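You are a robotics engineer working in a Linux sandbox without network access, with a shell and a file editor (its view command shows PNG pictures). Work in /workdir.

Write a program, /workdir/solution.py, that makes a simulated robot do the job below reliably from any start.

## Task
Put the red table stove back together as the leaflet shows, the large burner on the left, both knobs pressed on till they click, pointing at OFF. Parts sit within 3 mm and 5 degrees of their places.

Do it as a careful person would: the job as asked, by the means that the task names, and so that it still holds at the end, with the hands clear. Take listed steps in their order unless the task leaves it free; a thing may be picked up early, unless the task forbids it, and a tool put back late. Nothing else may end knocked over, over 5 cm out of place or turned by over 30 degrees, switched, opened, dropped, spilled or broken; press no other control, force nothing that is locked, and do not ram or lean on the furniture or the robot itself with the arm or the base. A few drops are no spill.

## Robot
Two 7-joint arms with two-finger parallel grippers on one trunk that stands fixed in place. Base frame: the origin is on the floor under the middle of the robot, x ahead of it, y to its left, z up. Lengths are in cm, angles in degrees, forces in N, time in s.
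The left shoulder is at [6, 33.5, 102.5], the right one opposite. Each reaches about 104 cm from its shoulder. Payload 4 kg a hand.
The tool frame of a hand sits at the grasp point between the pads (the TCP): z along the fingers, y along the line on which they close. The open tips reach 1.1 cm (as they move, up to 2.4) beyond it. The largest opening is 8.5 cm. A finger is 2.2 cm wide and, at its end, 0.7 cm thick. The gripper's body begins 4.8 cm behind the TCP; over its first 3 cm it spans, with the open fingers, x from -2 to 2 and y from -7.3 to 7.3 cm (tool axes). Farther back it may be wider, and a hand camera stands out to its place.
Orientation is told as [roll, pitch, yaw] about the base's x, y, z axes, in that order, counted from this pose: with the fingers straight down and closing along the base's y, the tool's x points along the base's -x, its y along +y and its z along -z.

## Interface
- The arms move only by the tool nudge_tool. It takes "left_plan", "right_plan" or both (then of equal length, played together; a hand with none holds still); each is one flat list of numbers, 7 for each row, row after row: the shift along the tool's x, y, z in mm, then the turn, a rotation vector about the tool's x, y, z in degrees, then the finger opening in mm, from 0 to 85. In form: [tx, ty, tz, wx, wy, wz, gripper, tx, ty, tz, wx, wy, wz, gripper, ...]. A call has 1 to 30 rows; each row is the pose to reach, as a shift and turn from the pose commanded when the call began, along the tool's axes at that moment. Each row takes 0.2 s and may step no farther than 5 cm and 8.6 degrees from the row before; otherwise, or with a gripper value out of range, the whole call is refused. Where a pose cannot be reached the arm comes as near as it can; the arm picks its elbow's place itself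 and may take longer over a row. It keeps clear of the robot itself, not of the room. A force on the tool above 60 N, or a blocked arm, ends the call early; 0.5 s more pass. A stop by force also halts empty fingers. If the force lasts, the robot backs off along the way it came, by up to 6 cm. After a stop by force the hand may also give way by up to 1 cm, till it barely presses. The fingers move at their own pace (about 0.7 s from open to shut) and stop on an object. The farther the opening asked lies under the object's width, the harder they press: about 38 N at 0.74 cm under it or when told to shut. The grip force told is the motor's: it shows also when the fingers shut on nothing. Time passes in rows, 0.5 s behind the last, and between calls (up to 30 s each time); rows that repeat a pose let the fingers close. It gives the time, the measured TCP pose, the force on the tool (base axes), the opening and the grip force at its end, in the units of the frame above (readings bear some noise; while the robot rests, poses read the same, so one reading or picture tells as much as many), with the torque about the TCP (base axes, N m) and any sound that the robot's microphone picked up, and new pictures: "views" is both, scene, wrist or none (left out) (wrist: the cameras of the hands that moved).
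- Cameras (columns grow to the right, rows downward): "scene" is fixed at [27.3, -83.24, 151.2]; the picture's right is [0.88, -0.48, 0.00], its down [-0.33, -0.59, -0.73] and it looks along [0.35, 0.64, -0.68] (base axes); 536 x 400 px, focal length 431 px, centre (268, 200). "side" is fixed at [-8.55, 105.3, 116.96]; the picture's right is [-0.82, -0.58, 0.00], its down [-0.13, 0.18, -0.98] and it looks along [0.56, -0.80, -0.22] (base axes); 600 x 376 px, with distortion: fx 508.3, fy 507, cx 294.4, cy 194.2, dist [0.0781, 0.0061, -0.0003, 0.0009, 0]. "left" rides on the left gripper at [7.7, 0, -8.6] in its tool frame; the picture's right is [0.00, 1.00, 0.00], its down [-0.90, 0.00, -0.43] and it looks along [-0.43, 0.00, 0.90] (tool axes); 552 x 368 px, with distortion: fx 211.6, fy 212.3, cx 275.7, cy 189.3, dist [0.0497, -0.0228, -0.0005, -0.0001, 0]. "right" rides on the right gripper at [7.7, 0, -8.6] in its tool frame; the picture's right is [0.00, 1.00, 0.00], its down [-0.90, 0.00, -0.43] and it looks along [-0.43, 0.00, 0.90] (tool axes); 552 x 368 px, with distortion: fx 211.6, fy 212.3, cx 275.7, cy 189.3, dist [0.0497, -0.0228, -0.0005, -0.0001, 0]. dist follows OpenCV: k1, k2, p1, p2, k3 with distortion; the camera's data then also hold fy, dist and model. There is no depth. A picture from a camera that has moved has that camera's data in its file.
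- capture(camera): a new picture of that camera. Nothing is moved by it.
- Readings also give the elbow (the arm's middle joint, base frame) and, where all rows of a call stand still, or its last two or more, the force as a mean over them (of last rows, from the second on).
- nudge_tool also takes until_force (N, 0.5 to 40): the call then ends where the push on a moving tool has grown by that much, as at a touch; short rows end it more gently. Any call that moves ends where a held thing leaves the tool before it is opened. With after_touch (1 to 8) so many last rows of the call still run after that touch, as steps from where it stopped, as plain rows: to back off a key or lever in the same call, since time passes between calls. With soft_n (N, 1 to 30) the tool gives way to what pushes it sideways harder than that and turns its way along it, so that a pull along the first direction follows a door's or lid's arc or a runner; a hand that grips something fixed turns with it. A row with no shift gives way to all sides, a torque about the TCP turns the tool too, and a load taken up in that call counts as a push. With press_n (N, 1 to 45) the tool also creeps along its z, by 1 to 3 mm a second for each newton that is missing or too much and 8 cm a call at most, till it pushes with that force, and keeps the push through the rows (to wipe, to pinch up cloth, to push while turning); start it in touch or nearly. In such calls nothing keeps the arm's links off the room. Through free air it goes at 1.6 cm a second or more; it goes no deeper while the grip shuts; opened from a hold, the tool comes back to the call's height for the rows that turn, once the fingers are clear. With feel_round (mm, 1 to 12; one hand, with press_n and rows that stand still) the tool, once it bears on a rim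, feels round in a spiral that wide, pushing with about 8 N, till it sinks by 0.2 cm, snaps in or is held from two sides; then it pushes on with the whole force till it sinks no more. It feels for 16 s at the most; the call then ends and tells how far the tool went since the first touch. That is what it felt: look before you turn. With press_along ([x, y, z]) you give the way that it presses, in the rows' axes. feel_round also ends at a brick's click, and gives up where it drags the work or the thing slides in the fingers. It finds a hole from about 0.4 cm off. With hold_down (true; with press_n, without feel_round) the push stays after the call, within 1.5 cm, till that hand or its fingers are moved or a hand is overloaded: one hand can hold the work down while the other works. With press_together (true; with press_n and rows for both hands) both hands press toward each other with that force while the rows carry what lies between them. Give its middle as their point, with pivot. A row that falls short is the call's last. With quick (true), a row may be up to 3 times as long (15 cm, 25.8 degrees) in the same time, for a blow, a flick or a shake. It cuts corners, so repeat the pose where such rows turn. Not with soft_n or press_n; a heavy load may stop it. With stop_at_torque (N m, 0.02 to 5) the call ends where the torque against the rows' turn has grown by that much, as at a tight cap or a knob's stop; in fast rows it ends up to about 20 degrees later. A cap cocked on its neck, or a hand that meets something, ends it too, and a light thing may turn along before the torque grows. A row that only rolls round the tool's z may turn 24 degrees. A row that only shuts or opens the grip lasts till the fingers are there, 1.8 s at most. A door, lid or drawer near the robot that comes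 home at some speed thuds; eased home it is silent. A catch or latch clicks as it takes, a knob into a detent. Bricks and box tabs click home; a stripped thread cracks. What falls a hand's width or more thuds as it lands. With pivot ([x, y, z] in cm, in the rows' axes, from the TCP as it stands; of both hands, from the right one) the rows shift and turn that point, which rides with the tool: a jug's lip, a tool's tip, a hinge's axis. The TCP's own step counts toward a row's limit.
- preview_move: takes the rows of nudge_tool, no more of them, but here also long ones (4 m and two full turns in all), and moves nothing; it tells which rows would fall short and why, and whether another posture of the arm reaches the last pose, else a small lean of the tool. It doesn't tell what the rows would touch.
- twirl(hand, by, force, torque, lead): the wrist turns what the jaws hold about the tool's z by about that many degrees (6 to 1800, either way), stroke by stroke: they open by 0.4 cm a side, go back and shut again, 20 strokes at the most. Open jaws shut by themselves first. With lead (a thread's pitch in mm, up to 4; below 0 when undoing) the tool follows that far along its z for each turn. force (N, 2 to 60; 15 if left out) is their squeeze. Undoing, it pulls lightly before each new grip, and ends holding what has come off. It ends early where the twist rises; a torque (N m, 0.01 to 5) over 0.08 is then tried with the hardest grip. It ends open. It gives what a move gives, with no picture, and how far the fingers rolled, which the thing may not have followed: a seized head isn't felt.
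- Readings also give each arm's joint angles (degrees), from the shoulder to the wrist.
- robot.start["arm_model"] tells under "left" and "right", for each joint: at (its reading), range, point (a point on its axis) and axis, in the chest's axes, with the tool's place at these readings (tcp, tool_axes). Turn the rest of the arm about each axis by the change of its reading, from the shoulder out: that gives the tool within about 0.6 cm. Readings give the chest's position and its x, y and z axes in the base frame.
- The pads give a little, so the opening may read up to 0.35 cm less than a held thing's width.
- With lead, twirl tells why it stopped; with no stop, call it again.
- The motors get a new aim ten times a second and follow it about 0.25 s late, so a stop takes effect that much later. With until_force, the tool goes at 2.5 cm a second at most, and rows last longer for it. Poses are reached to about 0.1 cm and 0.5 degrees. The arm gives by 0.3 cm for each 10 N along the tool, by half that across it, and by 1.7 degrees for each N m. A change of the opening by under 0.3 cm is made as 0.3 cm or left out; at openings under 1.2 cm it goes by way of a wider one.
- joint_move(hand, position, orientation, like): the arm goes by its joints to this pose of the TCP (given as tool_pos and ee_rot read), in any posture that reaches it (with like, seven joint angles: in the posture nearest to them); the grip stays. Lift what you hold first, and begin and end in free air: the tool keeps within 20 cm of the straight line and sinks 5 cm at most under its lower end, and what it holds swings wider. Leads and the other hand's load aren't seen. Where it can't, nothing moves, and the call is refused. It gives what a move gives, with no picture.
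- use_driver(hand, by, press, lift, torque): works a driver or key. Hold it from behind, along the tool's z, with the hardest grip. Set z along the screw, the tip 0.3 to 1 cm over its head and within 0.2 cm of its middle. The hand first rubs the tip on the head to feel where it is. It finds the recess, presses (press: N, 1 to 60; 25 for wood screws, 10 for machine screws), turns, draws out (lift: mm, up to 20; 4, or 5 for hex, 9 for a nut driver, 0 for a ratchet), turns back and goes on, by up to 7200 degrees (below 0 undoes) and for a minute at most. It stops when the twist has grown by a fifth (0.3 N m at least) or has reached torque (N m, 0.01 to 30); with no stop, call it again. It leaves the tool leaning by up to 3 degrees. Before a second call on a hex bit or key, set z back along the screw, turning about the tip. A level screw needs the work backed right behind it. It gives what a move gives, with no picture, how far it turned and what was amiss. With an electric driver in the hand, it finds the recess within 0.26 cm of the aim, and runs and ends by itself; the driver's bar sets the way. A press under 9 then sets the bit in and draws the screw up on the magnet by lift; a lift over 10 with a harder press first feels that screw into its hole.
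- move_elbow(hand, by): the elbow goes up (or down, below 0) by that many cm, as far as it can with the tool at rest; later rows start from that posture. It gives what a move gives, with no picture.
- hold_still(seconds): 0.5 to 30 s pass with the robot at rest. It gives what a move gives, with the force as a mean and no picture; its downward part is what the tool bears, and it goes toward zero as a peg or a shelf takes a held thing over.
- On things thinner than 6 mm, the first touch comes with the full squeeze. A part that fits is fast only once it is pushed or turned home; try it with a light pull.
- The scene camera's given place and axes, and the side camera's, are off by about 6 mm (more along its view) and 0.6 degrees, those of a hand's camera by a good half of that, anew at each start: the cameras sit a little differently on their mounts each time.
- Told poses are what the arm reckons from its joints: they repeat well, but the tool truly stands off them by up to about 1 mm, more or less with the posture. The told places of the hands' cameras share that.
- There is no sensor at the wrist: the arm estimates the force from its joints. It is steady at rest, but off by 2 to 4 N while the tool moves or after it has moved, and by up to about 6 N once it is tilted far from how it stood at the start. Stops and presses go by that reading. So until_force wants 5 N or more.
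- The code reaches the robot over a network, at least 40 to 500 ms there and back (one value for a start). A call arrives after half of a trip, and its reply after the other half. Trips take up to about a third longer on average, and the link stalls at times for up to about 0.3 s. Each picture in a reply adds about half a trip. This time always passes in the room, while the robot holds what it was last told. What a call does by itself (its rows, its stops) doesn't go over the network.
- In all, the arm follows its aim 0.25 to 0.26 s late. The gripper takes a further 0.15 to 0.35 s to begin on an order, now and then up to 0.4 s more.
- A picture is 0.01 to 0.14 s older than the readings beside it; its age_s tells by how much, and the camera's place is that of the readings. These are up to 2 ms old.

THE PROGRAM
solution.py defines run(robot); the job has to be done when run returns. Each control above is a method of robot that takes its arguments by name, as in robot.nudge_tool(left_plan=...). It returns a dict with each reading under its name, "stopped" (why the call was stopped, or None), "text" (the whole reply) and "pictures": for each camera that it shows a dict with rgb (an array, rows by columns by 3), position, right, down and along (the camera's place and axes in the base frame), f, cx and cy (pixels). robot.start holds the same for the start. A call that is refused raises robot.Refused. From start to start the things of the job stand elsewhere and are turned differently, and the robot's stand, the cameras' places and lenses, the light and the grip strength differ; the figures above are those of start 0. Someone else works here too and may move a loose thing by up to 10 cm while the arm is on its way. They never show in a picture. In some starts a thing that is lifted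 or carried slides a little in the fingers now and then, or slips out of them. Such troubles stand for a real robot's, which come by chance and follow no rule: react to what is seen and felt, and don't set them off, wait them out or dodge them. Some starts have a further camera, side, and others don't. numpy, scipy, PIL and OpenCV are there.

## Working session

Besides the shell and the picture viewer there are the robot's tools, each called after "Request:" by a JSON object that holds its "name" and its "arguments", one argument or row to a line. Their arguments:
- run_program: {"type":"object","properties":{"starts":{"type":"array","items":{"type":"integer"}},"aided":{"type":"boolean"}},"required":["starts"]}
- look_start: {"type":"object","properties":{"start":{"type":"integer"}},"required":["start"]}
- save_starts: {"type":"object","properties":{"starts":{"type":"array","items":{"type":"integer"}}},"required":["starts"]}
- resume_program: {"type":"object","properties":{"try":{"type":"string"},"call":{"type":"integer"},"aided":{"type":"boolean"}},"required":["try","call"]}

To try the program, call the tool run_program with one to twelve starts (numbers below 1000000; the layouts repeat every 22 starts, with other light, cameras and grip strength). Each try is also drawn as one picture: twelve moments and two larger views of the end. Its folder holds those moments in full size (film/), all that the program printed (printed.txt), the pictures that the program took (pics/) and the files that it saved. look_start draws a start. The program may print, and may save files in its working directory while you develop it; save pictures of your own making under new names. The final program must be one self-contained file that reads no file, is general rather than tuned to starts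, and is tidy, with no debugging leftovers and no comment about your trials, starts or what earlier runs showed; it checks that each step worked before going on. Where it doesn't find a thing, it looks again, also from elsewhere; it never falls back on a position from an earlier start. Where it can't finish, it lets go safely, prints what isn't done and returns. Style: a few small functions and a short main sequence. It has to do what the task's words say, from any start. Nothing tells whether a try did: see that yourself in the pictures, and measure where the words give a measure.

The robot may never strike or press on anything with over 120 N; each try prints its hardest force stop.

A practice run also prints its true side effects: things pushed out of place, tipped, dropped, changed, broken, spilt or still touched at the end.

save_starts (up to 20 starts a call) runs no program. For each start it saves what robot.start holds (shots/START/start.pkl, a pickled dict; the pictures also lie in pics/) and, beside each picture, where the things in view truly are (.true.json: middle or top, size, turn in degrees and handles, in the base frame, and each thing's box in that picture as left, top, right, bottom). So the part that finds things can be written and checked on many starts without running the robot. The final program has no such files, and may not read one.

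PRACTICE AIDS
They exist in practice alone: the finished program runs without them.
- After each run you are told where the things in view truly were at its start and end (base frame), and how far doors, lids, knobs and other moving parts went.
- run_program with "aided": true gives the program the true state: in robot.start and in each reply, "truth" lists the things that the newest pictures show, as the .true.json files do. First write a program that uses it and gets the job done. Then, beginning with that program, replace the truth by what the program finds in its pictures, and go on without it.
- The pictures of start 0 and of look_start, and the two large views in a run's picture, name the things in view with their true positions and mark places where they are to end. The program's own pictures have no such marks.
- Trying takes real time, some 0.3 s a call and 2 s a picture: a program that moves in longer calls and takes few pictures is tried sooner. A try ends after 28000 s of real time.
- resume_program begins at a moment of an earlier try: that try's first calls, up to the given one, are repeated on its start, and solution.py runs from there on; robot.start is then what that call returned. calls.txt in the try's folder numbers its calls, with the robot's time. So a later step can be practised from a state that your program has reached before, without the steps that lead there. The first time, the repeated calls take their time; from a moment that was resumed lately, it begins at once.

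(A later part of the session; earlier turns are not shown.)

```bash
        self.told = np.array(picture["position"]), np.array([picture[axis] for axis in ("right", "down", "along")])
        self.eye, self.axes = remounted(*self.told, mount)
        u, v = self.source_pixels(picture)
        rgb = cv2.GaussianBlur(np.float32(picture["rgb"] * balance), (0, 0), 0.7)
        self.rgb = cv2.remap(rgb, u, v, cv2.INTER_CUBIC, borderMode=cv2.BORDER_REPLICATE)
        self.seen = np.uint8((u > 2) & (v > 2) & (u < rgb.shape[1] - 3) & (v < rgb.shape[0] - 3))
        self.seen[[0, -1]] = self.seen[:, [0, -1]] = 0
        for outline in hidden:
            cv2.fillPoly(self.seen, [np.int32(self.pixel(outline).round())], 0)
        self.seen = cv2.erode(self.seen, np.ones((3, 3), np.uint8))
        self.edges, self.colours = self.thin_edges(), self.colour_shares()

    def source_pixels(self, picture):
        slopes = (np.arange(2 * self.HALF) - self.HALF) / self.FOCAL
        rays = np.dstack([*np.meshgrid(slopes, slopes), -np.ones((len(slopes),) * 2)]) @ self.axes.T
        x, y = np.float32(np.moveaxis(rays[..., :2] / np.maximum(rays[..., 2:], 0.05), -1, 0))
        k1, k2, p1, p2, k3 = picture.get("dist", np.zeros(5))
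        square = np.minimum(x * x + y * y, 3)
        gain = 1 + square * (k1 + square * (k2 + square * k3))
        u = picture["f"] * (x * gain + 2 * p1 * x * y + p2 * (square + 2 * x * x))
        v = picture.get("fy", picture["f"]) * (y * gain + 2 * p2 * x * y + p1 * (square + 2 * y * y))
        return np.float32(u + picture["cx"]), np.float32(v + picture["cy"])

    def thin_edges(self):
        """Edge strength up to 1, as a complex number whose angle is twice the edge's."""
        slope = (cv2.Sobel(self.rgb, -1, 1, 0) + 1j * cv2.Sobel(self.rgb, -1, 0, 1)) / 8
        power = np.float32((np.abs(slope) ** 2).sum(-1))
        return (slope ** 2).sum(-1) / (cv2.dilate(power, np.ones((3, 3))) + 60)

    def colour_shares(self):
        red, green, blue = np.moveaxis(np.maximum(self.rgb, 0) + 4, -1, 0)
        grey = ramp(np.minimum(green, blue) / red, 0.66, 0.8)
        return np.dstack([grey * ramp(red, 60, 110), np.maximum(grey, ramp(red, 90, 60)) * ramp(red, 160, 90),
                          ramp((green - blue) / red, 0.28, 0.38),
                          ramp((red - green) / red, 0.25, 0.4) * ramp(blue / green, 0.84, 0.92)])

    def pixel(self, points):
        return (points[..., :2] - self.eye[:2]) * (self.FOCAL / (self.eye[2] - points[..., 2:])) + self.HALF

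    def index(self, points):
        pixel = np.clip(self.pixel(points) + 0.5, 0, 2 * self.HALF - 1).astype(int)
        return pixel[..., 1], pixel[..., 0]

    def trust(self, points):
        """Views from straight above count most."""
        slope = norm(points[:, :2] - self.eye[:2], axis=1) / (self.eye[2] - points[:, 2])
        return np.maximum(1 - slope, 0) ** 2

    def outline(self, edges, feet, rotation):
        """Where a thing's edge points stand as seen from here, and their normals."""
        points = edges[:, [0, 1, 4]] @ rotation.T + feet[..., None, :]
        normals = edges[:, 2:4] @ rotation[:, :2].T
        shows = ((self.eye - points) * normals).sum(-1) > 0
        return points + (shows * (edges[:, 5] - edges[:, 4]))[..., None] * rotation[:, 2], normals

    def colour_match(self, face, feet, rotation):
        index = self.index(face[:, :3] @ rotation.T + feet[..., None, :])
        seen = self.seen[index]
        return (self.colours[(*index, face[:, 3].astype(int))] * seen).sum(-1) / (seen.sum(-1) + 1)

    def nearest_edges(self, points, normals, reach):
        """The pixel of the clearest edge within reach pixels across each point, and whether there is one."""
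        steps = np.arange(-reach - 1, reach + 1.01, 0.25)
        lines = np.float32(self.pixel(points)[:, None] + steps[:, None] * normals[:, None, :2])
        colours = cv2.remap(self.rgb, lines[..., 0], lines[..., 1], cv2.INTER_CUBIC)
        contrast = norm(colours[:, 6:] - colours[:, :-6], axis=-1)
        peaks = contrast[:, 1:-1] * (contrast[:, 1:-1] >= np.maximum(contrast[:, 2:], contrast[:, :-2]))
        rows, best = np.arange(len(points)), np.argmax(peaks / (1 + (steps[4:-4] / reach) ** 2), axis=1)
        return lines[rows, best + 4], peaks[rows, best] > 6


def colours_at(views, points):
    """The share of each colour at these points, over all views."""
    weights = [view.seen[view.index(points)] * view.trust(points) for view in views]
    total = sum(view.colours[view.index(points)] * weight[:, None] for view, weight in zip(views, weights))
    return total / (sum(weights)[:, None] + 1e-3)


def likeness(views, shape, feet, rotation=np.eye(3)):
    """How well the shape, stood at each of these places, agrees with the pictures: 0 to 1."""
    total, weights = np.zeros(len(feet)), np.zeros(len(feet))
    for view in views:
        trust = view.trust(feet)
        near = trust > 0
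        points, normals = view.outline(shape.rims, feet[near], rotation)
        index = view.index(points)
        seen = view.seen[index]
        agreement = (view.edges[index] * (normals[:, 0] - 1j * normals[:, 1]) ** 2).real
        edge = (agreement * seen).sum(-1) / (seen.sum(-1) + 1)
        weight = ramp(seen.mean(-1), 0.2, 1) * trust[near]
        total[near] += weight * edge * (0.35 + 0.65 * view.colour_match(shape.face, feet[near], rotation))
        weights[near] += weight
    return total / (weights + 0.01)


def best_yaw(views, shape, pose, span=180):
    """The pose turned about its axis, by span at most, till the shape's marks agree with the pictures."""
    if shape.marks is None:
        return pose
    return max((pose @ upright(0 * UP, turn) for turn in sorted(np.arange(-span, span + 1, 2), key=abs)),
               key=lambda trial: sum(view.colour_match(shape.marks, trial[:3, 3], trial[:3, :3]) for view in views))


def fit(views, shape, pose, sag, lean):
    """Pulls a pose onto the pictures' edges; sag and lean are how far its height and its axis are expected
    to stray. Gives the pose and the share of the outline that agrees with it."""
    edges, change = np.r_[shape.rims, shape.spokes], np.zeros(6)
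    slack = np.array([1, 1, sag, lean, lean, 10 * (shape.marks is not None)])

    def changed(change):
        return nudged(pose, *np.split(change * slack, 2))

    def misfit(change):
        trial = changed(change)
        return np.concatenate([((view.pixel(apply(trial, points)) - pixels) * normals).sum(-1)
                               for view, points, pixels, normals in matches] + [change])

    for reach in (4, 3, 2, 2):
        start, matches, visible = changed(change), [], 0
        for view in views:
            points, normals = view.outline(edges, start[:3, 3], start[:3, :3])
            pixels, clear = view.nearest_edges(points, normals, reach)
            seen = view.seen[view.index(points)] > 0
            use = seen & clear
            matches.append((view, apply(inv(start), points[use]), pixels[use], normals[use, :2]))
            visible += seen.sum()
        result = least_squares(misfit, change, loss="cauchy", f_scale=0.7)
        change = result.x
    return changed(change), np.sum(np.abs(result.fun[:-6]) < 1) / max(visible, 0.3 * len(edges))


def locate(views, shape, guess, search, sag=0.0, lean=0.0, span=20):
    """The pose of the shape within search of the guess, or None where it is not to be seen."""
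    feet = guess[:3, 3] + grid(search, search, 0.08)
    scores = likeness(views, shape, feet, guess[:3, :3])
    pose = best_yaw(views, shape, make_pose(feet[scores.argmax()], guess[:3, :3]), span)
    pose, share = fit(views, shape, pose, sag, lean)
    return pose if share > 0.5 and scores.max() > 0.06 else None


def locate_label(view, guess, depths=(1.2, 0.8, 0.6, 0.6)):
    """The middle of the white word OFF near the guessed pose, or None."""
    for depth in depths:
        points = apply(guess, grid(depth, 1.5, 0.03))
        pixels = np.float32(view.pixel(points))[None]
        green = cv2.remap(view.rgb[..., 1], pixels[..., 0], pixels[..., 1], cv2.INTER_LINEAR)[0]
        ground, peak = np.percentile(green, (20, 99))
        if peak - ground < 25:
            return None
        ink = np.maximum(green - ground - 0.3 * (peak - ground), 0)
        middle = ink @ points / ink.sum()
        guess = make_pose(middle, guess[:3, :3])
    spread = np.sqrt(ink @ ((points - middle) ** 2).sum(-1) / ink.sum())
    return middle if spread < 0.68 and view.seen[view.index(points)].all() else None


# ---------------------------------------------------------------- an arm

class Arm:
    def __init__(self, robot, side):
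        self.robot, self.side, self.reading = robot, side, robot.start
        self.sign = 1 if side == "left" else -1
        self.shoulder = np.array([6, 33.5 * self.sign, 102.5])
        self.opening = WIDE_OPEN
        self.mount, self.balance = np.zeros(6), np.ones(3)

    @property
    def pose(self):
        turn = Rotation.from_euler("xyz", self.reading[f"{self.side}_ee_rot"], degrees=True).as_matrix()
        return make_pose(self.reading[f"{self.side}_tool_pos"], turn * [-1, 1, -1])

    @property
    def stance(self):
        return stance_of(self.pose)

    @property
    def width(self):
        return self.reading[f"{self.side}_gripper_width"]

    def bearing(self, point):
        return np.degrees(np.arctan2(point[1] - self.shoulder[1], point[0] - self.shoulder[0]))

    def overreach(self, stances):
        """By how much the wrist would be too far from the shoulder, or too near it, at or a little over these."""
        tilt = np.radians(stances[..., 4:5])
        wrist = stances[..., :3] + 31 * (np.cos(tilt) * UP - np.sin(tilt) * toward(stances[..., 3])) - self.shoulder
        return np.maximum(0, np.maximum(norm(wrist + 7 * UP, axis=-1) - 72, 33 - norm(wrist[..., :2], axis=-1)))

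    def unfold(self):
        """Brings the arm, elbow up, over its half of the table with the camera facing down."""
        self.reading = self.robot.joint_move(hand=self.side, position=[62, 36 * self.sign, 106],
                                             orientation=[0, CAMERA_PITCH, 180], like=[-15, 18, -20, 90, 8, 48, 0])

    def command(self, stances, **options):
        """One call with a row for each stance. Tells whether a touch ended it."""
        steps = [inv(self.pose) @ hand_pose(stance) for stance in stances]
        rows = [np.r_[10 * step[:3, 3], Rotation.from_matrix(step[:3, :3]).as_rotvec(degrees=True), 10 * self.opening]
                for step in steps]
        self.reading = self.robot.nudge_tool(**{f"{self.side}_plan": np.concatenate(rows).tolist()}, **options)
        stopped = self.reading["stopped"]
        if stopped and ("left the tool" in stopped or not options):
            raise Setback(stopped)
        return bool(stopped)

    def follow(self, stances, pace=4.0, **options):
        """Goes through the stances at pace cm a row, easing in and out."""
        path = np.array([self.stance, *stances])
        steps = np.diff(path, axis=0)
        rows = np.maximum(norm(steps[:, :3], axis=1) / pace, norm(steps[:, 3:], axis=1) / min(7, 2.5 * pace))
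        marks = np.r_[0, np.cumsum(rows + 1e-6)]
        calls = int(np.ceil(marks[-1] / 26))
        count = np.arange(int(np.ceil(marks[-1] / calls)) + 2)
        speeds = np.r_[np.minimum(np.minimum(count, count[::-1]) + 1, 3), 0]
        for call in range(calls):
            along = (call + np.cumsum(speeds) / speeds.sum()) * marks[-1] / calls
            if self.command(np.transpose([np.interp(along, marks, column) for column in path.T]), **options):
                return True
        return False

    def settle(self, stance):
        """Takes out what is left between the hand and a stance that it was sent to."""
        for _ in range(3):
            error = stance - self.stance
            if norm(error[:3]) < 0.025 and norm(error[3:]) < 0.2:
                return
            self.follow([stance], pace=1)
        if norm((stance - self.stance)[:3]) > 0.15:
            raise Setback("the hand does not reach its place")

    def set_fingers(self, opening):
        self.opening = opening
        self.command([self.stance] * 3)

    def press_down(self, force, rows, **options):
        """Pushes straight down with that force. Tells whether a snap was heard."""
        self.command([self.stance] * rows, press_n=force, press_along=(-self.pose[2, :3]).tolist(), **options)
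        return any(sound in self.reading["text"] for sound in ("snap", "click"))

    def view(self):
        picture = self.robot.capture(camera=self.side)["pictures"][self.side]
        return View(picture, self.mount, self.balance,
                    [apply(self.pose, outline) for outline in hand_outlines(self.width)])

    def redrawn(self, view):
        return View(view.source[0], self.mount, self.balance, view.source[1])


# ---------------------------------------------------------------- the table and the way over it

class Cell:
    """The two arms and what is known to stand on the table."""

    def __init__(self, robot):
        self.arms = [Arm(robot, "left"), Arm(robot, "right")]
        self.stove = None
        self.leaflet = None
        self.loose, self.placed = [], {}

    def on_stove(self, points, pad=0.0):
        return (np.abs(apply(inv(self.stove), points)[..., :2]) < STOVE_HALF + pad).all(-1)

    def ground(self, points, pad=0.0):
        return self.stove[2, 3] - STOVE_HEIGHT * ~self.on_stove(points, pad)

    def surface(self, points, pad, axis=None):
        """The height of the highest thing within pad of each point, leaving out what stands on that axis."""
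        height = self.ground(points, pad)
        columns = [(apply(self.stove, spot + SEAT_HEIGHT * UP), 2.2) for spot in BURNERS.values()]
        columns += [(apply(self.stove, spot + SPINDLE_HEIGHT * UP), 0.6) for spot in SPINDLES.values()]
        for part in [*self.loose, *self.placed.values()]:
            rise = part.kind.height + part.kind.radius * np.sin(np.radians(lean_of(part.pose)))
            columns.append((part.pose[:3, 3] + rise * UP, part.kind.radius))
        for top, radius in columns:
            if axis is None or norm(top[:2] - axis[:2]) > 1:
                height = np.maximum(height, top[2] * (norm(points[..., :2] - top[:2], axis=-1) < radius + pad))
        if self.leaflet:
            front, right, left = self.leaflet
            x, y, _ = np.moveaxis(apply(inv(self.stove), points), -1, 0)
            face = self.stove[2, 3] - STOVE_HEIGHT + np.minimum(1.6 * (x - front + pad), 28)
            height = np.maximum(height, face * (right - pad < y) * (y < left + pad))
        return height

    def park_stance(self, arm):
        middle = self.stove[1, 3]
        return np.array([56, np.clip(48 * arm.sign, middle - 46, middle + 46), 104, 10 * arm.sign, 20, 0])

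    def other(self, arm):
        return self.arms[arm is self.arms[0]]

    def park(self, arm):
        if norm((arm.stance - self.park_stance(arm))[:3]) > 3:
            self.travel(arm, self.park_stance(arm))

    def over_things(self, path, hull, pad, margin):
        """The least height at each stance of the path that keeps the hull clear."""
        points = np.array([apply(hand_pose(stance), hull) for stance in path])
        heights = path[:, 2] + (self.surface(points, pad) + margin - points[..., 2]).max(axis=1)
        padded = np.pad(heights, 1, mode="edge")
        return np.max([padded[:-2], heights, padded[2:]], axis=0)

    def travel(self, arm, stance):
        """Moves an empty hand, well over everything on the way."""
        path = np.linspace(arm.stance, stance, 40)
        least = self.over_things(path, hand_hull(max(arm.opening, arm.width)), 3, 2.5)
        path[:, 2] = np.maximum(path[:, 2], np.minimum(np.maximum.accumulate(least),
                                                       np.maximum.accumulate(least[::-1])[::-1]))
        arm.follow([*path, stance])

    def route(self, arm, held, end):
        """A way for a held part that passes over as few other things as it can."""
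        start = arm.stance
        feet = [(hand_pose(stance) @ held.pose)[:3, 3] for stance in (start, end)]
        best = None
        for via in [np.mean(feet, axis=0), *apply(self.stove, grid(12, 42, 3) + [-6, 0, 0])]:
            corners = np.array([feet[0], via, feet[1]])
            marks = np.r_[0, np.cumsum(norm(np.diff(corners[:, :2], axis=0), axis=1) + 1e-3)]
            track = np.transpose([np.interp(np.linspace(0, marks[-1], 50), marks, c) for c in corners.T])
            path = np.linspace(start, end, 50)
            swing = (path[:, 3] - start[3])[:, None]
            lever = start[:3] - feet[0]
            path[:, :2] = (track + lever * np.cos(np.radians(swing))
                           + np.cross(UP, lever) * np.sin(np.radians(swing)))[:, :2]
            fall = self.surface(track, held.kind.radius + 1.5) - self.ground(track)
            cost = marks[-1] * np.mean(1 + fall + 5 * arm.overreach(path))
            if best is None or cost < best[0]:
                best = cost, path
        return best[1]

    def carry(self, arm, held, stance):
        """Takes a held part, low and slowly, to just over that stance."""
        underside = grid(held.kind.radius, held.kind.radius, held.kind.radius / 3)
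        underside = underside[norm(underside, axis=1) < 1.06 * held.kind.radius]
        path = self.route(arm, held, stance)
        path[:, 2] = self.over_things(path, np.r_[apply(held.pose, underside), hand_hull(arm.width)], 2, 1.1)
        arm.follow(path, pace=1.8)

    def look(self, arm, point, distance, heading, tilt, slant=None):
        """A view of the point with the hand's camera that far off, slant degrees short of straight over it."""
        for tilt in np.arange(tilt, 66, 3):
            lean = np.radians(max(0, tilt - 28) if slant is None else slant)
            eye = point + distance * (np.cos(lean) * UP - np.sin(lean) * toward(heading))
            stance = np.r_[apply(hand_pose(np.r_[eye, heading, tilt, 0]), -CAMERA), heading, tilt, 0]
            if arm.overreach(raised(stance, -7)) == 0:
                break
        stance[2] = max(stance[2], self.over_things(stance[None], hand_hull(WIDE_OPEN), 1, 1.5)[0])
        self.park(self.other(arm))
        arm.opening = WIDE_OPEN
        self.travel(arm, stance)
        return arm.view()


# ---------------------------------------------------------------- finding the stove and the parts

def balance_colours(arm, view):
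    """Scales the camera's colours so that the table's wood looks the same to both."""
    points = np.r_[view.eye[:2] + [6, 0], USUAL_TABLE_HEIGHT] + grid(14, 16, 0.5)
    index = view.index(points)
    colours = view.rgb[index][view.seen[index] > 0]
    wooden = (colours[:, 1] > 0.65 * colours[:, 0]) & (colours[:, 2] < 0.9 * colours[:, 1])
    if wooden.mean() > 0.2:
        arm.balance = arm.balance * WOOD / np.median(colours[wooden], axis=0)


def red_slab(views):
    """The pose of the largest red top in the views, or None."""
    centre, half, step = np.array([75, 0, USUAL_TABLE_HEIGHT + STOVE_HEIGHT]), 60, 0.5
    red = colours_at(views, centre + grid(half, half, step))[:, RED].reshape(int(2 * half / step) + 1, -1)
    mask = cv2.morphologyEx(np.uint8(red > 0.4), cv2.MORPH_OPEN, np.ones((5, 5), np.uint8))
    outlines = cv2.findContours(mask, cv2.RETR_EXTERNAL, cv2.CHAIN_APPROX_SIMPLE)[0]
    outline = max(outlines, key=cv2.contourArea, default=None)
    if outline is None or cv2.contourArea(outline) * step ** 2 < 400:
        return None
    middle, _, angle = cv2.minAreaRect(outline)
    return upright(centre + np.r_[np.array(middle) * step - half, 0], wrap(angle, 90))


def find_stove(cell, views):
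    """Finds the stove roughly by its colour, then by its two burner seats."""
    for arm in cell.arms * 2:
        cell.stove = red_slab(views)
        if cell.stove is None:
            arm.follow([np.array([60, 14 * arm.sign, 106, -15 * arm.sign, 30, 0])])
            views.append(arm.view())
            arm.unfold()
            continue
        middle = apply(cell.stove, np.mean(list(BURNERS.values()), axis=0))
        views.append(cell.look(arm, middle, 28, 0, 25))
        seats = [locate(views[-1:], SEATS[size], cell.stove @ upright(spot), 4.5) for size, spot in BURNERS.items()]
        if all(seat is not None for seat in seats):
            left, right = (seat[:3, 3] for seat in seats)
            if abs(norm(left - right) - norm(BURNERS["large"] - BURNERS["small"])) < 1.5:
                yaw = np.degrees(np.arctan2(right[0] - left[0], left[1] - right[1]))
                cell.stove = upright((left + right) / 2, yaw) @ upright([-BURNERS["large"][0], 0, 0])
                return
    raise GiveUp("the stove was not found")


def sightings(view, stove):
    """The seats and OFF labels in a view: their places in the stove's frame and where they seem to be."""
    for size, spot in BURNERS.items():
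        seat = locate([view], SEATS[size], stove @ upright(spot), 1.8)
        if seat is not None and view.seen[view.index(apply(seat, SEATS[size].face[:, :3]))].all():
            yield spot + SEAT_HEIGHT * UP, seat[:3, 3] + SEAT_HEIGHT * UP
    for spot in SPINDLES.values():
        label = locate_label(view, stove @ upright(spot + LABEL_FROM_SPINDLE))
        if label is not None:
            yield spot + LABEL_FROM_SPINDLE, label


def calibrate(cell, arm):
    """Works out how the hand's camera sits on its mount, and where the stove is, from views of the stove."""
    def direction(point, eye, axes):
        ray = axes @ (point - eye)
        return View.FOCAL * ray[:2] / ray[2]

    def misfit(x):
        stove = nudged(cell.stove, x[6:9], x[9] * UP)
        errors = [direction(apply(stove, spot), *remounted(*told, x[:6])) - seen for spot, told, seen in marks]
        return np.r_[np.ravel(errors), x[:6], 15 * (stove[2, 3] - STOVE_HEIGHT - USUAL_TABLE_HEIGHT)]

    marks = []
    looks = ((-1, -3, 20, 0, 35), (-1, 0, 25, -50, 25), (-2, 5, 16, 10, 48), (-2, 3, 18, 55, 20), (-4, 0, 16, 10, 12))
    for shift in (0, 3):
        for x, y, distance, swing, tilt in looks:
            point = apply(cell.stove, np.array([x - shift, y * arm.sign, 0]))
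            view = cell.look(arm, point, distance + shift, arm.bearing(point) + swing * arm.sign, tilt)
            marks += [(spot, view.told, direction(place, view.eye, view.axes))
                      for spot, place in sightings(view, cell.stove)]
        result = least_squares(misfit, np.zeros(10), loss="cauchy", f_scale=0.7)
        if np.sum(norm(result.fun[:-7].reshape(-1, 2), axis=1) < 1.5) >= 11:
            arm.mount, cell.stove = result.x[:6], nudged(cell.stove, result.x[6:9], result.x[9] * UP)
            return
    raise GiveUp(f"the {arm.side} hand's camera could not be calibrated")


def spot_parts(cell, views, kinds):
    """The loose parts that the views show, at most one for each of the kinds."""
    step, half = 0.3, (30, WORK_HALF_WIDTH + 2)
    feet = apply(cell.stove, grid(*half, step) + [3, 0, 0])
    feet[:, 2] = cell.ground(feet)
    covered = np.float32(colours_at(views, feet + UP)[:, :RED].sum(-1) > 0.35).reshape(-1, int(2 * half[0] / step) + 1)
    taken = [apply(cell.stove, spot) for spot in (*BURNERS.values(), *SPINDLES.values())]
    free = np.all([norm(feet[:, :2] - place[:2], axis=1) > 1.5 for place in taken], axis=0)
    candidates = []
    for kind in dict.fromkeys(kinds):
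        stencil = np.zeros((41, 41), np.float32)
        stencil[tuple(np.int32(np.round(kind.shape.face[:, 1::-1] / step) + 20).T)] = 1
        places = feet[free & (cv2.filter2D(covered, -1, stencil / stencil.sum()).ravel() > 0.4)]
        scores = likeness(views, kind.shape, places)
        for _ in range(5 if len(places) else 0):
            around = places[scores.argmax()] + grid(step, step, step / 3)
            fine = likeness(views, kind.shape, around)
            candidates.append((fine.max(), kind, around[fine.argmax()]))
            scores[norm(places - around[fine.argmax()], axis=1) < 3] = 0
    parts, kinds = [], list(kinds)
    for score, kind, foot in sorted(candidates, key=lambda candidate: -candidate[0]):
        if score > 0.2 and kind in kinds and all(norm(foot - part.pose[:3, 3]) > 0.7 * max(kind.radius, part.kind.radius) + 1
                                                 for part in parts):
            kinds.remove(kind)
            parts.append(Part(kind, best_yaw(views, kind.shape, upright(foot))))
    return parts


def spot_leaflet(cell, views):
    """The front, right and left edge of the leaflet's foot behind the stove, in the stove's frame."""
    points = grid(7, 31, 0.5) + [STOVE_HALF[0] + 9, 0, -STOVE_HEIGHT]
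    places = apply(cell.stove, points)
    paper = colours_at(views, places)[:, PALE] > 0.6
    for part in cell.loose:
        paper &= norm(places - part.pose[:3, 3], axis=1) > part.kind.radius + 2
    if paper.sum() < 100:
        return None
    front = np.percentile(points[paper, 0], 1)
    foot = points[paper & (points[:, 0] < front + 4), 1]
    return front, foot.min(), foot.max()


def survey(cell, steps, shift=0):
    """Looks over the whole table for the parts of these steps."""
    views = []
    for arm in cell.arms:
        for x, y, distance, heading, tilt in ((-17, -6, 30, -25, 18), (-17, 16, 32, -10, 15),
                                              (10, 38, 38, 0, 28), (-12, 42, 36, 0, 15)):
            point = apply(cell.stove, np.array([x + shift / 2, (y - shift) * arm.sign, -STOVE_HEIGHT]))
            views.append(cell.look(arm, point, distance, heading * arm.sign, tilt, slant=tilt - 18))
    cell.loose = spot_parts(cell, views, [step.kind for step in steps])
    cell.leaflet = cell.leaflet or spot_leaflet(cell, views)


# ---------------------------------------------------------------- choosing a grasp

@dataclass
class Plan:
    cost: float
    arm: Arm
    grip: Grip
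    tilt: float
    pick_heading: float
    place_heading: float
    goal: np.ndarray


IMPOSSIBLE = 500


def awkwardness(cell, arm, grip, pose, headings, tilt):
    """A cost for holding a part in that pose at each heading: reach, twist and nearness to other things."""
    stances = np.array([grip.stance(pose, heading, tilt) for heading in headings])
    points = np.array([apply(hand_pose(stance), hand_hull(grip.opening)) for stance in stances])
    twist = np.abs(wrap(headings - arm.bearing(pose[:3, 3])))
    crowded = (stances[:, 1] - cell.park_stance(cell.other(arm))[1]) * arm.sign < 22
    astray = (np.abs(apply(inv(cell.stove), points)[..., 1]) > WORK_HALF_WIDTH).any(axis=1)
    cost = 0.1 * twist + IMPOSSIBLE * ((twist > 125) + crowded * 1 + (arm.overreach(stances) > 0)) + 60 * astray
    for pad, penalty in ((0.2, 150), (0.6, 25), (1.3, 8)):
        tops = cell.surface(points, pad, axis=pose[:3, 3])
        cost += penalty * ((tops > pose[2, 3] + 0.1) & (points[..., 2] < tops + pad)).any(axis=1)
    return cost


def choose_plan(cell, part, grips, goals):
    """The easiest way to take the part to one of the goals."""
    plans = []
    for arm, grip, tilt in ((a, g, t) for a in cell.arms for g in grips for t in range(10, 56, 5)):
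        turns = np.arange(0, 360, grip.step)
        picks = wrap(yaw_of(part.pose) + turns)
        pick_costs = awkwardness(cell, arm, grip, part.pose, picks, tilt)
        for goal in goals:
            places = wrap(yaw_of(goal) + turns)
            swing = places - picks[:, None]
            costs = (pick_costs[:, None] + awkwardness(cell, arm, grip, goal, places, tilt) + 0.02 * np.abs(swing)
                     + 0.3 * np.abs(wrap(yaw_of(part.pose) + swing - yaw_of(goal), part.kind.period)))
            pick, place = np.unravel_index(costs.argmin(), costs.shape)
            plans.append(Plan(costs.min() + 0.5 * abs(tilt - 20), arm, grip, tilt, picks[pick], places[place], goal))
    return min(plans, key=lambda plan: plan.cost)


def handy_spots(cell, part, goal):
    """Free places on the table, near the robot, from which a part is easier to take to its goal."""
    feet = apply(cell.stove, grid(0, 33, 3) + [-STOVE_HALF[0] - 7, 0, -STOVE_HEIGHT])
    free = feet[cell.surface(feet, part.kind.radius + 2.5, axis=part.pose[:3, 3]) <= feet[:, 2] + 0.1]
    nearest = sorted(free, key=lambda foot: norm(foot - goal[:3, 3]) + 1.2 * norm(foot - part.pose[:3, 3]))
    return [upright(foot, yaw_of(goal)) for foot in nearest[:3]]


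# ---------------------------------------------------------------- handling a part

def look_closely(cell, plan, pose, heading, height, slant=None):
    return cell.look(plan.arm, pose[:3, 3] + height * UP, 15.5, heading, plan.tilt, slant)


def aim_at(cell, plan, step):
    """The pose that the step's part is to have, measured from where the hand will put it."""
    for slant in (None, 12, -10):
        if step.landmark is None:
            view = look_closely(cell, plan, plan.goal, plan.place_heading, 0, slant)
            label = locate_label(view, cell.stove @ upright(step.spot + LABEL_FROM_SPINDLE), (0.65, 0.6, 0.6))
            axis = None if label is None else label - cell.stove[:3, :3] @ LABEL_FROM_SPINDLE
        else:
            guess = cell.stove @ upright(step.spot + step.landmark_level * UP)
            view = look_closely(cell, plan, guess, plan.place_heading, step.landmark.face[0, 2], slant)
            found = locate([view], step.landmark, guess, 0.8, sag=0.1)
            axis = None if found is None else found[:3, 3]
        if axis is not None:
            return make_pose(np.r_[axis[:2], plan.goal[2, 3]], plan.goal[:3, :3])
    raise Setback("its place is not as it should be")


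def in_hand(arm, held, search):
    """The held part, with its pose in the hand measured anew."""
    if arm.width < 0.15:
        raise Setback("it is no longer in the hand")
    pose = locate([arm.view()], held.kind.shape, arm.pose @ held.pose, search, sag=0.2,
                  lean=3.0 if held.kind.radius > 4 else 0.0)
    return held if pose is None else Part(held.kind, inv(arm.pose) @ pose)


def clear_of(stance, distance):
    """The stance drawn back, up and along the roll of the fingers."""
    return stance + np.r_[-distance * hand_pose(stance * [1, 1, 1, 1, 0, 1])[:3, 2], 0, 0, 0]


def pick_up(cell, plan, part):
    """Measures the part from close by, grips and lifts it. Gives it with its pose in the hand."""
    arm, grip = plan.arm, plan.grip
    view = look_closely(cell, plan, part.pose, plan.pick_heading, part.kind.height)
    pose = locate([view], part.kind.shape, part.pose, 1.2, sag=0.1, span=180 if part.kind is KNOB else 20)
    if pose is None or abs(wrap(yaw_of(pose) - yaw_of(part.pose))) > 25:
        raise Setback("it is not where it was")
    grasp = grip.stance(pose, plan.pick_heading + wrap(yaw_of(pose) - yaw_of(part.pose)), plan.tilt)
    grasp[2] += part.pose[2, 3] - pose[2, 3]
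    part.pose = make_pose(np.r_[pose[:2, 3], part.pose[2, 3]], pose[:3, :3])
    arm.opening = grip.opening
    cell.travel(arm, clear_of(grasp, 2.5))
    arm.settle(clear_of(grasp, 2.5))
    arm.follow([grasp], pace=0.5, until_force=10)
    if arm.stance[2] > grasp[2] + 0.3:
        raise Setback("the fingers met something")
    arm.set_fingers(0)
    if abs(arm.width - grip.width) > (0.3 if grip.width < 1 else 0.5):
        raise Setback("the fingers did not get it")
    cell.loose.remove(part)
    held = Part(part.kind, inv(arm.pose) @ part.pose)
    arm.follow([raised(arm.stance, 1.2)], pace=0.5)
    return in_hand(arm, held, 1.2)


def stance_for(held, goal, heading):
    """The stance near that heading which holds the part upright at the goal."""
    stance = stance_of(goal @ inv(held.pose))
    turn = wrap(heading - stance[3])
    return stance_of(goal @ upright(0 * UP, turn - wrap(turn, held.kind.period)) @ inv(held.pose))


def let_go(arm, grip):
    arm.set_fingers(grip.opening - 0.2 * (grip.width > 1))
    arm.follow([clear_of(arm.stance, 2.5)], pace=1)


def set_down(cell, plan, held, spot, heading):
    """Puts the held part on the table, the hand at that heading."""
    stance = stance_for(Part(Kind(**{**vars(held.kind), "period": 1e-6}), held.pose), spot, heading)
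    cell.carry(plan.arm, held, stance)
    plan.arm.follow([raised(stance, -0.1)], pace=0.3, until_force=7)
    cell.loose.append(Part(held.kind, upright(spot[:3, 3], yaw_of(plan.arm.pose @ held.pose))))
    let_go(plan.arm, plan.grip)


def insert(cell, plan, held, goal, step):
    """Lowers the held part into its place. Tells whether it went in."""
    arm, kind = plan.arm, step.kind
    cell.carry(arm, held, stance_for(held, goal, plan.place_heading))
    clear = arm.stance[2]
    for _ in range(2):
        held = in_hand(arm, held, 0.4)
        stance = stance_for(held, goal, plan.place_heading)
        arm.settle(np.r_[stance[:2], max(clear - 0.7, stance[2] + kind.depth + 0.3), stance[3:]])
        arm.follow([raised(stance, -0.1)], pace=0.25, until_force=7)
        if arm.stance[2] - stance[2] > 0.45 * kind.depth:
            arm.press_down(10, 5, feel_round=4)
        if arm.stance[2] - stance[2] < 0.45 * kind.depth:
            return not step.snaps or any(arm.press_down(force, 15) for force in (32, 42))
        arm.follow([np.r_[arm.stance[:2], clear, arm.stance[3:]]], pace=0.5)
    return False


def is_home(cell, plan, step, goal):
    """Whether two views show the step's part sitting in its place."""
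    views = [look_closely(cell, plan, goal, plan.place_heading, step.kind.height, slant) for slant in (None, 32)]
    pose = locate(views, step.kind.shape, goal, 0.5, sag=0.5, lean=6.0)
    if pose is None:
        return False
    error = inv(goal) @ pose
    return (norm(error[:2, 3]) < 0.3 and abs(error[2, 3]) < 0.3 and lean_of(error) < 5
            and abs(wrap(yaw_of(error), step.kind.period)) < 4.5)


def attempt(cell, step):
    """One try at a step, or at bringing its part nearer. Tells whether the step is done."""
    goal = cell.stove @ upright(step.spot + step.kind.level * UP, step.yaw)
    parts = [part for part in cell.loose if part.kind is step.kind]
    if not parts:
        raise Setback("it was not found")
    part = max(parts, key=lambda part: part.pose[1, 3] * step.spot[1])
    plan = choose_plan(cell, part, step.kind.grips, [goal])
    if plan.cost > IMPOSSIBLE / 5:
        spots = handy_spots(cell, part, goal)
        detour = spots and choose_plan(cell, part, step.kind.turning_grips or step.kind.grips, spots)
        if detour and detour.cost < plan.cost - 60:
            set_down(cell, detour, pick_up(cell, detour, part), detour.goal, detour.place_heading)
            return False
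    goal = aim_at(cell, plan, step)
    held = pick_up(cell, plan, part)
    if not insert(cell, plan, held, goal, step):
        set_down(cell, plan, held, part.pose, plan.pick_heading)
        raise Setback("it did not go in")
    let_go(plan.arm, plan.grip)
    cell.placed[step] = Part(step.kind, goal)
    if not is_home(cell, plan, step, goal):
        del cell.placed[step]
        raise Setback("it does not sit right")
    return True


def free_hands(cell):
    """Sets down whatever a hand still holds, where it is, and lifts the hands off."""
    for arm in cell.arms:
        if arm.opening == 0 and arm.width > 0.15:
            arm.follow([raised(arm.stance, -10)], pace=0.5, until_force=7)
        if arm.opening < WIDE_OPEN:
            arm.set_fingers(min(arm.width + 1.2, WIDE_OPEN))
            arm.follow([raised(arm.stance, 7)], pace=2)


def install(cell, step, steps):
    for count in range(ATTEMPTS):
        try:
            if attempt(cell, step):
                return
        except Setback as setback:
            print(f"{step.name}: {setback}; looking again")
            free_hands(cell)
            survey(cell, [step for step in steps if step not in cell.placed], shift=6 * (count % 2))
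    raise GiveUp(f"the {step.name} could not be put on")


def get_ready(cell):
    views = []
    for arm in cell.arms:
        arm.unfold()
    for arm in cell.arms:
        view = arm.view()
        balance_colours(arm, view)
        views.append(arm.redrawn(view))
    find_stove(cell, views)
    for arm in cell.arms:
        calibrate(cell, arm)


def run(robot):
    cell, steps = Cell(robot), leaflet_steps()
    try:
        get_ready(cell)
        survey(cell, steps)
        for step in steps:
            install(cell, step, steps)
    except (GiveUp, Setback, robot.Refused) as reason:
        print(f"Stopping: {reason}")
        free_hands(cell)
    if cell.stove is not None:
        for arm in cell.arms:
            cell.park(arm)
    left = [step.name for step in steps if step not in cell.placed]
    print("Not done: " + ", ".join(left) if left else "The stove is together.")
EOF
cat > dev.py <<'EOF'


# ================= dev hooks (not part of the final program)
import pickle, time, sys
np.set_printoptions(precision=2, suppress=True, linewidth=200)
LOG = dict(views=[], fits=[], calls=[], truth=[])
LINES = []
STATE = dict(truth=[], n=0, t=0)
_print = print
def note(*a):
    LINES.append('[%d %.0fs] ' % (STATE['n'], STATE['t']) + ' '.join(str(x) for x in a))
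def print(*a):
    note('>>>', *a); _print('[%d]' % STATE['n'], *a)
class Spy:
    def __init__(s, robot): s._r = robot; s.start = robot.start; s.Refused = robot.Refused
    def __getattr__(s, name):
        def call(**kw):
            r = getattr(s._r, name)(**kw); STATE['n'] += 1; STATE['t'] = r.get('time', STATE['t'])
            tr = r.get('truth')
            if tr: STATE['truth'] = tr['things'] if isinstance(tr, dict) else tr
            ex = [l for l in r['text'].split('\n') if l and not l.startswith(('left_', 'right_', 'chest', 'time'))]
            opts = {k: v for k, v in kw.items() if 'plan' not in k and k != 'press_along'}
            if ex and name != 'capture': note('  text', opts, [e[:150] for e in ex])
            LOG['calls'].append((name, kw, {k: v for k, v in r.items() if k not in ('pictures', 'truth')}))
            return r
        return call
_vi = View.__init__
def _view_init(s, picture, mount, balance, hidden):
    _vi(s, picture, mount, balance, hidden); s.id = len(LOG['views'])
    LOG['views'].append(dict(position=picture['position'], along=picture['along'], mount=mount, balance=balance, hidden=hidden, truth=STATE['truth'], call=STATE['n']))
View.__init__ = _view_init
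def _kinds(): return list(dict.fromkeys(s.kind for s in leaflet_steps()))
def _name(shape):
    for k in _kinds():
        if k.shape is shape: return k.name, k
    for n, s in SEATS.items():
        if s is shape: return n + ' seat', None
    return 'rim', None
def _true(kind, p):
    c = [t for t in STATE['truth'] if (kind.name in t['name'] and not (kind is KNOB and 'bezel' in t['name']))]
    return min(c, key=lambda t: norm(np.array(t['centre']) - p)) if c else None
def _err(kind, pose):
    mid = apply(pose, UP * kind.height / 2); t = _true(kind, mid)
    if t is None: return ''
    off = {90: 45, 360: 90}.get(kind.period, 0)
    return 'err %s yaw %.1f lean %.1f/%s' % (mid - t['centre'], wrap(yaw_of(pose) - t['yaw'] - off, kind.period), lean_of(pose), t['tilt'])
_fit = fit
def fit(views, shape, pose, sag, lean):
    p, share = _fit(views, shape, pose, sag, lean); name, kind = _name(shape); who = sys._getframe(2).f_code.co_name
    sc = likeness(views, shape, pose[None, :3, 3], pose[:3, :3])[0]
    LOG['fits'].append(dict(views=[v.id for v in views], name=name, start=pose, pose=p, share=share, sag=sag, lean=lean, who=who, score=sc, guess=sys._getframe(1).f_locals.get('guess')))
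    if who not in ('sightings',):
        g = sys._getframe(1).f_locals.get('guess', pose)
        note('  fit', who, name, 'v%d' % views[0].id, 'score %.2f share %.2f' % (sc, share), 'moved', (p - g)[:3, 3], '%.1f' % lean_of(p), _err(kind, p) if kind else '')
    return p, share
def _wrap(name, show):
    f = globals()[name]
    def g(*a, **k):
        t0 = time.process_time(); r = f(*a, **k); show(r, time.process_time() - t0, *a); return r
    globals()[name] = g
_wrap('calibrate', lambda r, t, cell, arm: note('calib', arm.side, arm.mount, cell.stove[:3, 3], '%.2f' % yaw_of(cell.stove), arm.balance))
_wrap('survey', lambda r, t, cell, *a: note('survey %.1fs' % t, cell.leaflet, [(p.kind.name, p.pose[:3, 3].round(1).tolist(), round(yaw_of(p.pose))) for p in cell.loose]))
_wrap('choose_plan', lambda p, t, cell, part, *a: note('PLAN', part.kind.name, 'cost %.0f' % p.cost, p.arm.side, 'tilt', p.tilt, 'h %.0f->%.0f' % (p.pick_heading, p.place_heading), 'roll', p.grip.roll, '%.1fs' % t))
_wrap('aim_at', lambda g, t, cell, plan, step: note('  aim', (g - plan.goal)[:3, 3]))
_follow = Arm.follow
def _f(s, stances, pace=4.0, **o):
    r = _follow(s, stances, pace, **o); e = s.stance - stances[-1]
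    if o or norm(e[:3]) > .25 or norm(e[3:]) > 1: note('  follow', sys._getframe(1).f_code.co_name, o, 'off', e, 'F', s.reading[s.side + '_contact_force'], 'w', s.width)
    return r
Arm.follow = _f
_run = run
def run(robot):
    try: _run(Spy(robot))
    finally:
        open('log.txt', 'w').write('\n'.join(LINES) + '\n'); pickle.dump(LOG, open('log.pkl', 'wb'))
EOF
cat > mk.sh <<'EOF'
#!/bin/sh
cat core.py dev.py > solution.py
EOF
./mk.sh
cat > p1.py <<'EOF'
import core, json, glob, time, numpy as np
from core import *
class R: start={}
kinds=list(dict.fromkeys(s.kind for s in leaflet_steps()))
def layout(i):
    T={}
    for f in glob.glob(f'shots/{i}/pics/*.true.json'):
        d=json.load(open(f))
        for t in (d['things'] if isinstance(d,dict) else d):
            if 'centre' in t: T[t['name']+str(t['centre'])]=t
    return list(T.values())
if __name__=='__main__':
  for i in range(22):
    T=layout(i); cell=Cell(R); S=[t for t in T if 'table stove' in t['name']][0]['centre']; cell.stove=upright([*S[:2],80])
    L=[t for t in T if 'leaflet' in t['name']][0]['centre']; cell.leaflet=(L[0]-S[0]-11.5,L[1]-S[1]-21,L[1]-S[1]+21)
    for t in T:
        for k in kinds:
            if k.name in t['name'] and not(k is KNOB and 'bezel' in t['name']): cell.loose.append(Part(k,upright([*t['centre'][:2],74],t['yaw']+{90:45,360:90}.get(k.period,0))))
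    out=[];t0=time.time(); n=len(cell.loose)
    for step in leaflet_steps():
        goal=cell.stove@upright(step.spot+step.kind.level*UP,step.yaw); parts=[p for p in cell.loose if p.kind is step.kind]
        if not parts: out.append('-'); continue
        part=max(parts,key=lambda p:p.pose[1,3]*step.spot[1]); s=''
        for it in range(3):
            p=choose_plan(cell,part,step.kind.grips,[goal])
            if p.cost<100: break
            d=choose_plan(cell,part,step.kind.turning_grips or step.kind.grips,handy_spots(cell,part,goal))
            if d.cost>p.cost-60: break
            s+='(%s%d:%.0f)'%(d.arm.side[0],d.tilt,d.cost); part.pose=upright(d.goal[:3,3],yaw_of(part.pose)+d.place_heading-d.pick_heading)
        out.append(s+'%s%d:%.0f'%(p.arm.side[0],p.tilt,p.cost)); cell.loose.remove(part); cell.placed[step]=Part(step.kind,goal)
    print(i,n,'%.0fs'%(time.time()-t0),' '.join(out),flush=True)
EOF
timeout 550 python3 p1.py
```

```text
/dev/vda        252G  1.8G   80G   3% /Traceback (most recent call last):
  File "/workdir/p1.py", line 14, in <module>
    T=layout(i); cell=Cell(R); S=[t for t in T if 'table stove' in t['name']][0]['centre']; cell.stove=upright([*S[:2],80])
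                                 ~~~~~~~~~~~~~~~~~~~~~~~~~~~~~~~~~~~~~~~~~~~~^^^
IndexError: list index out of range
```

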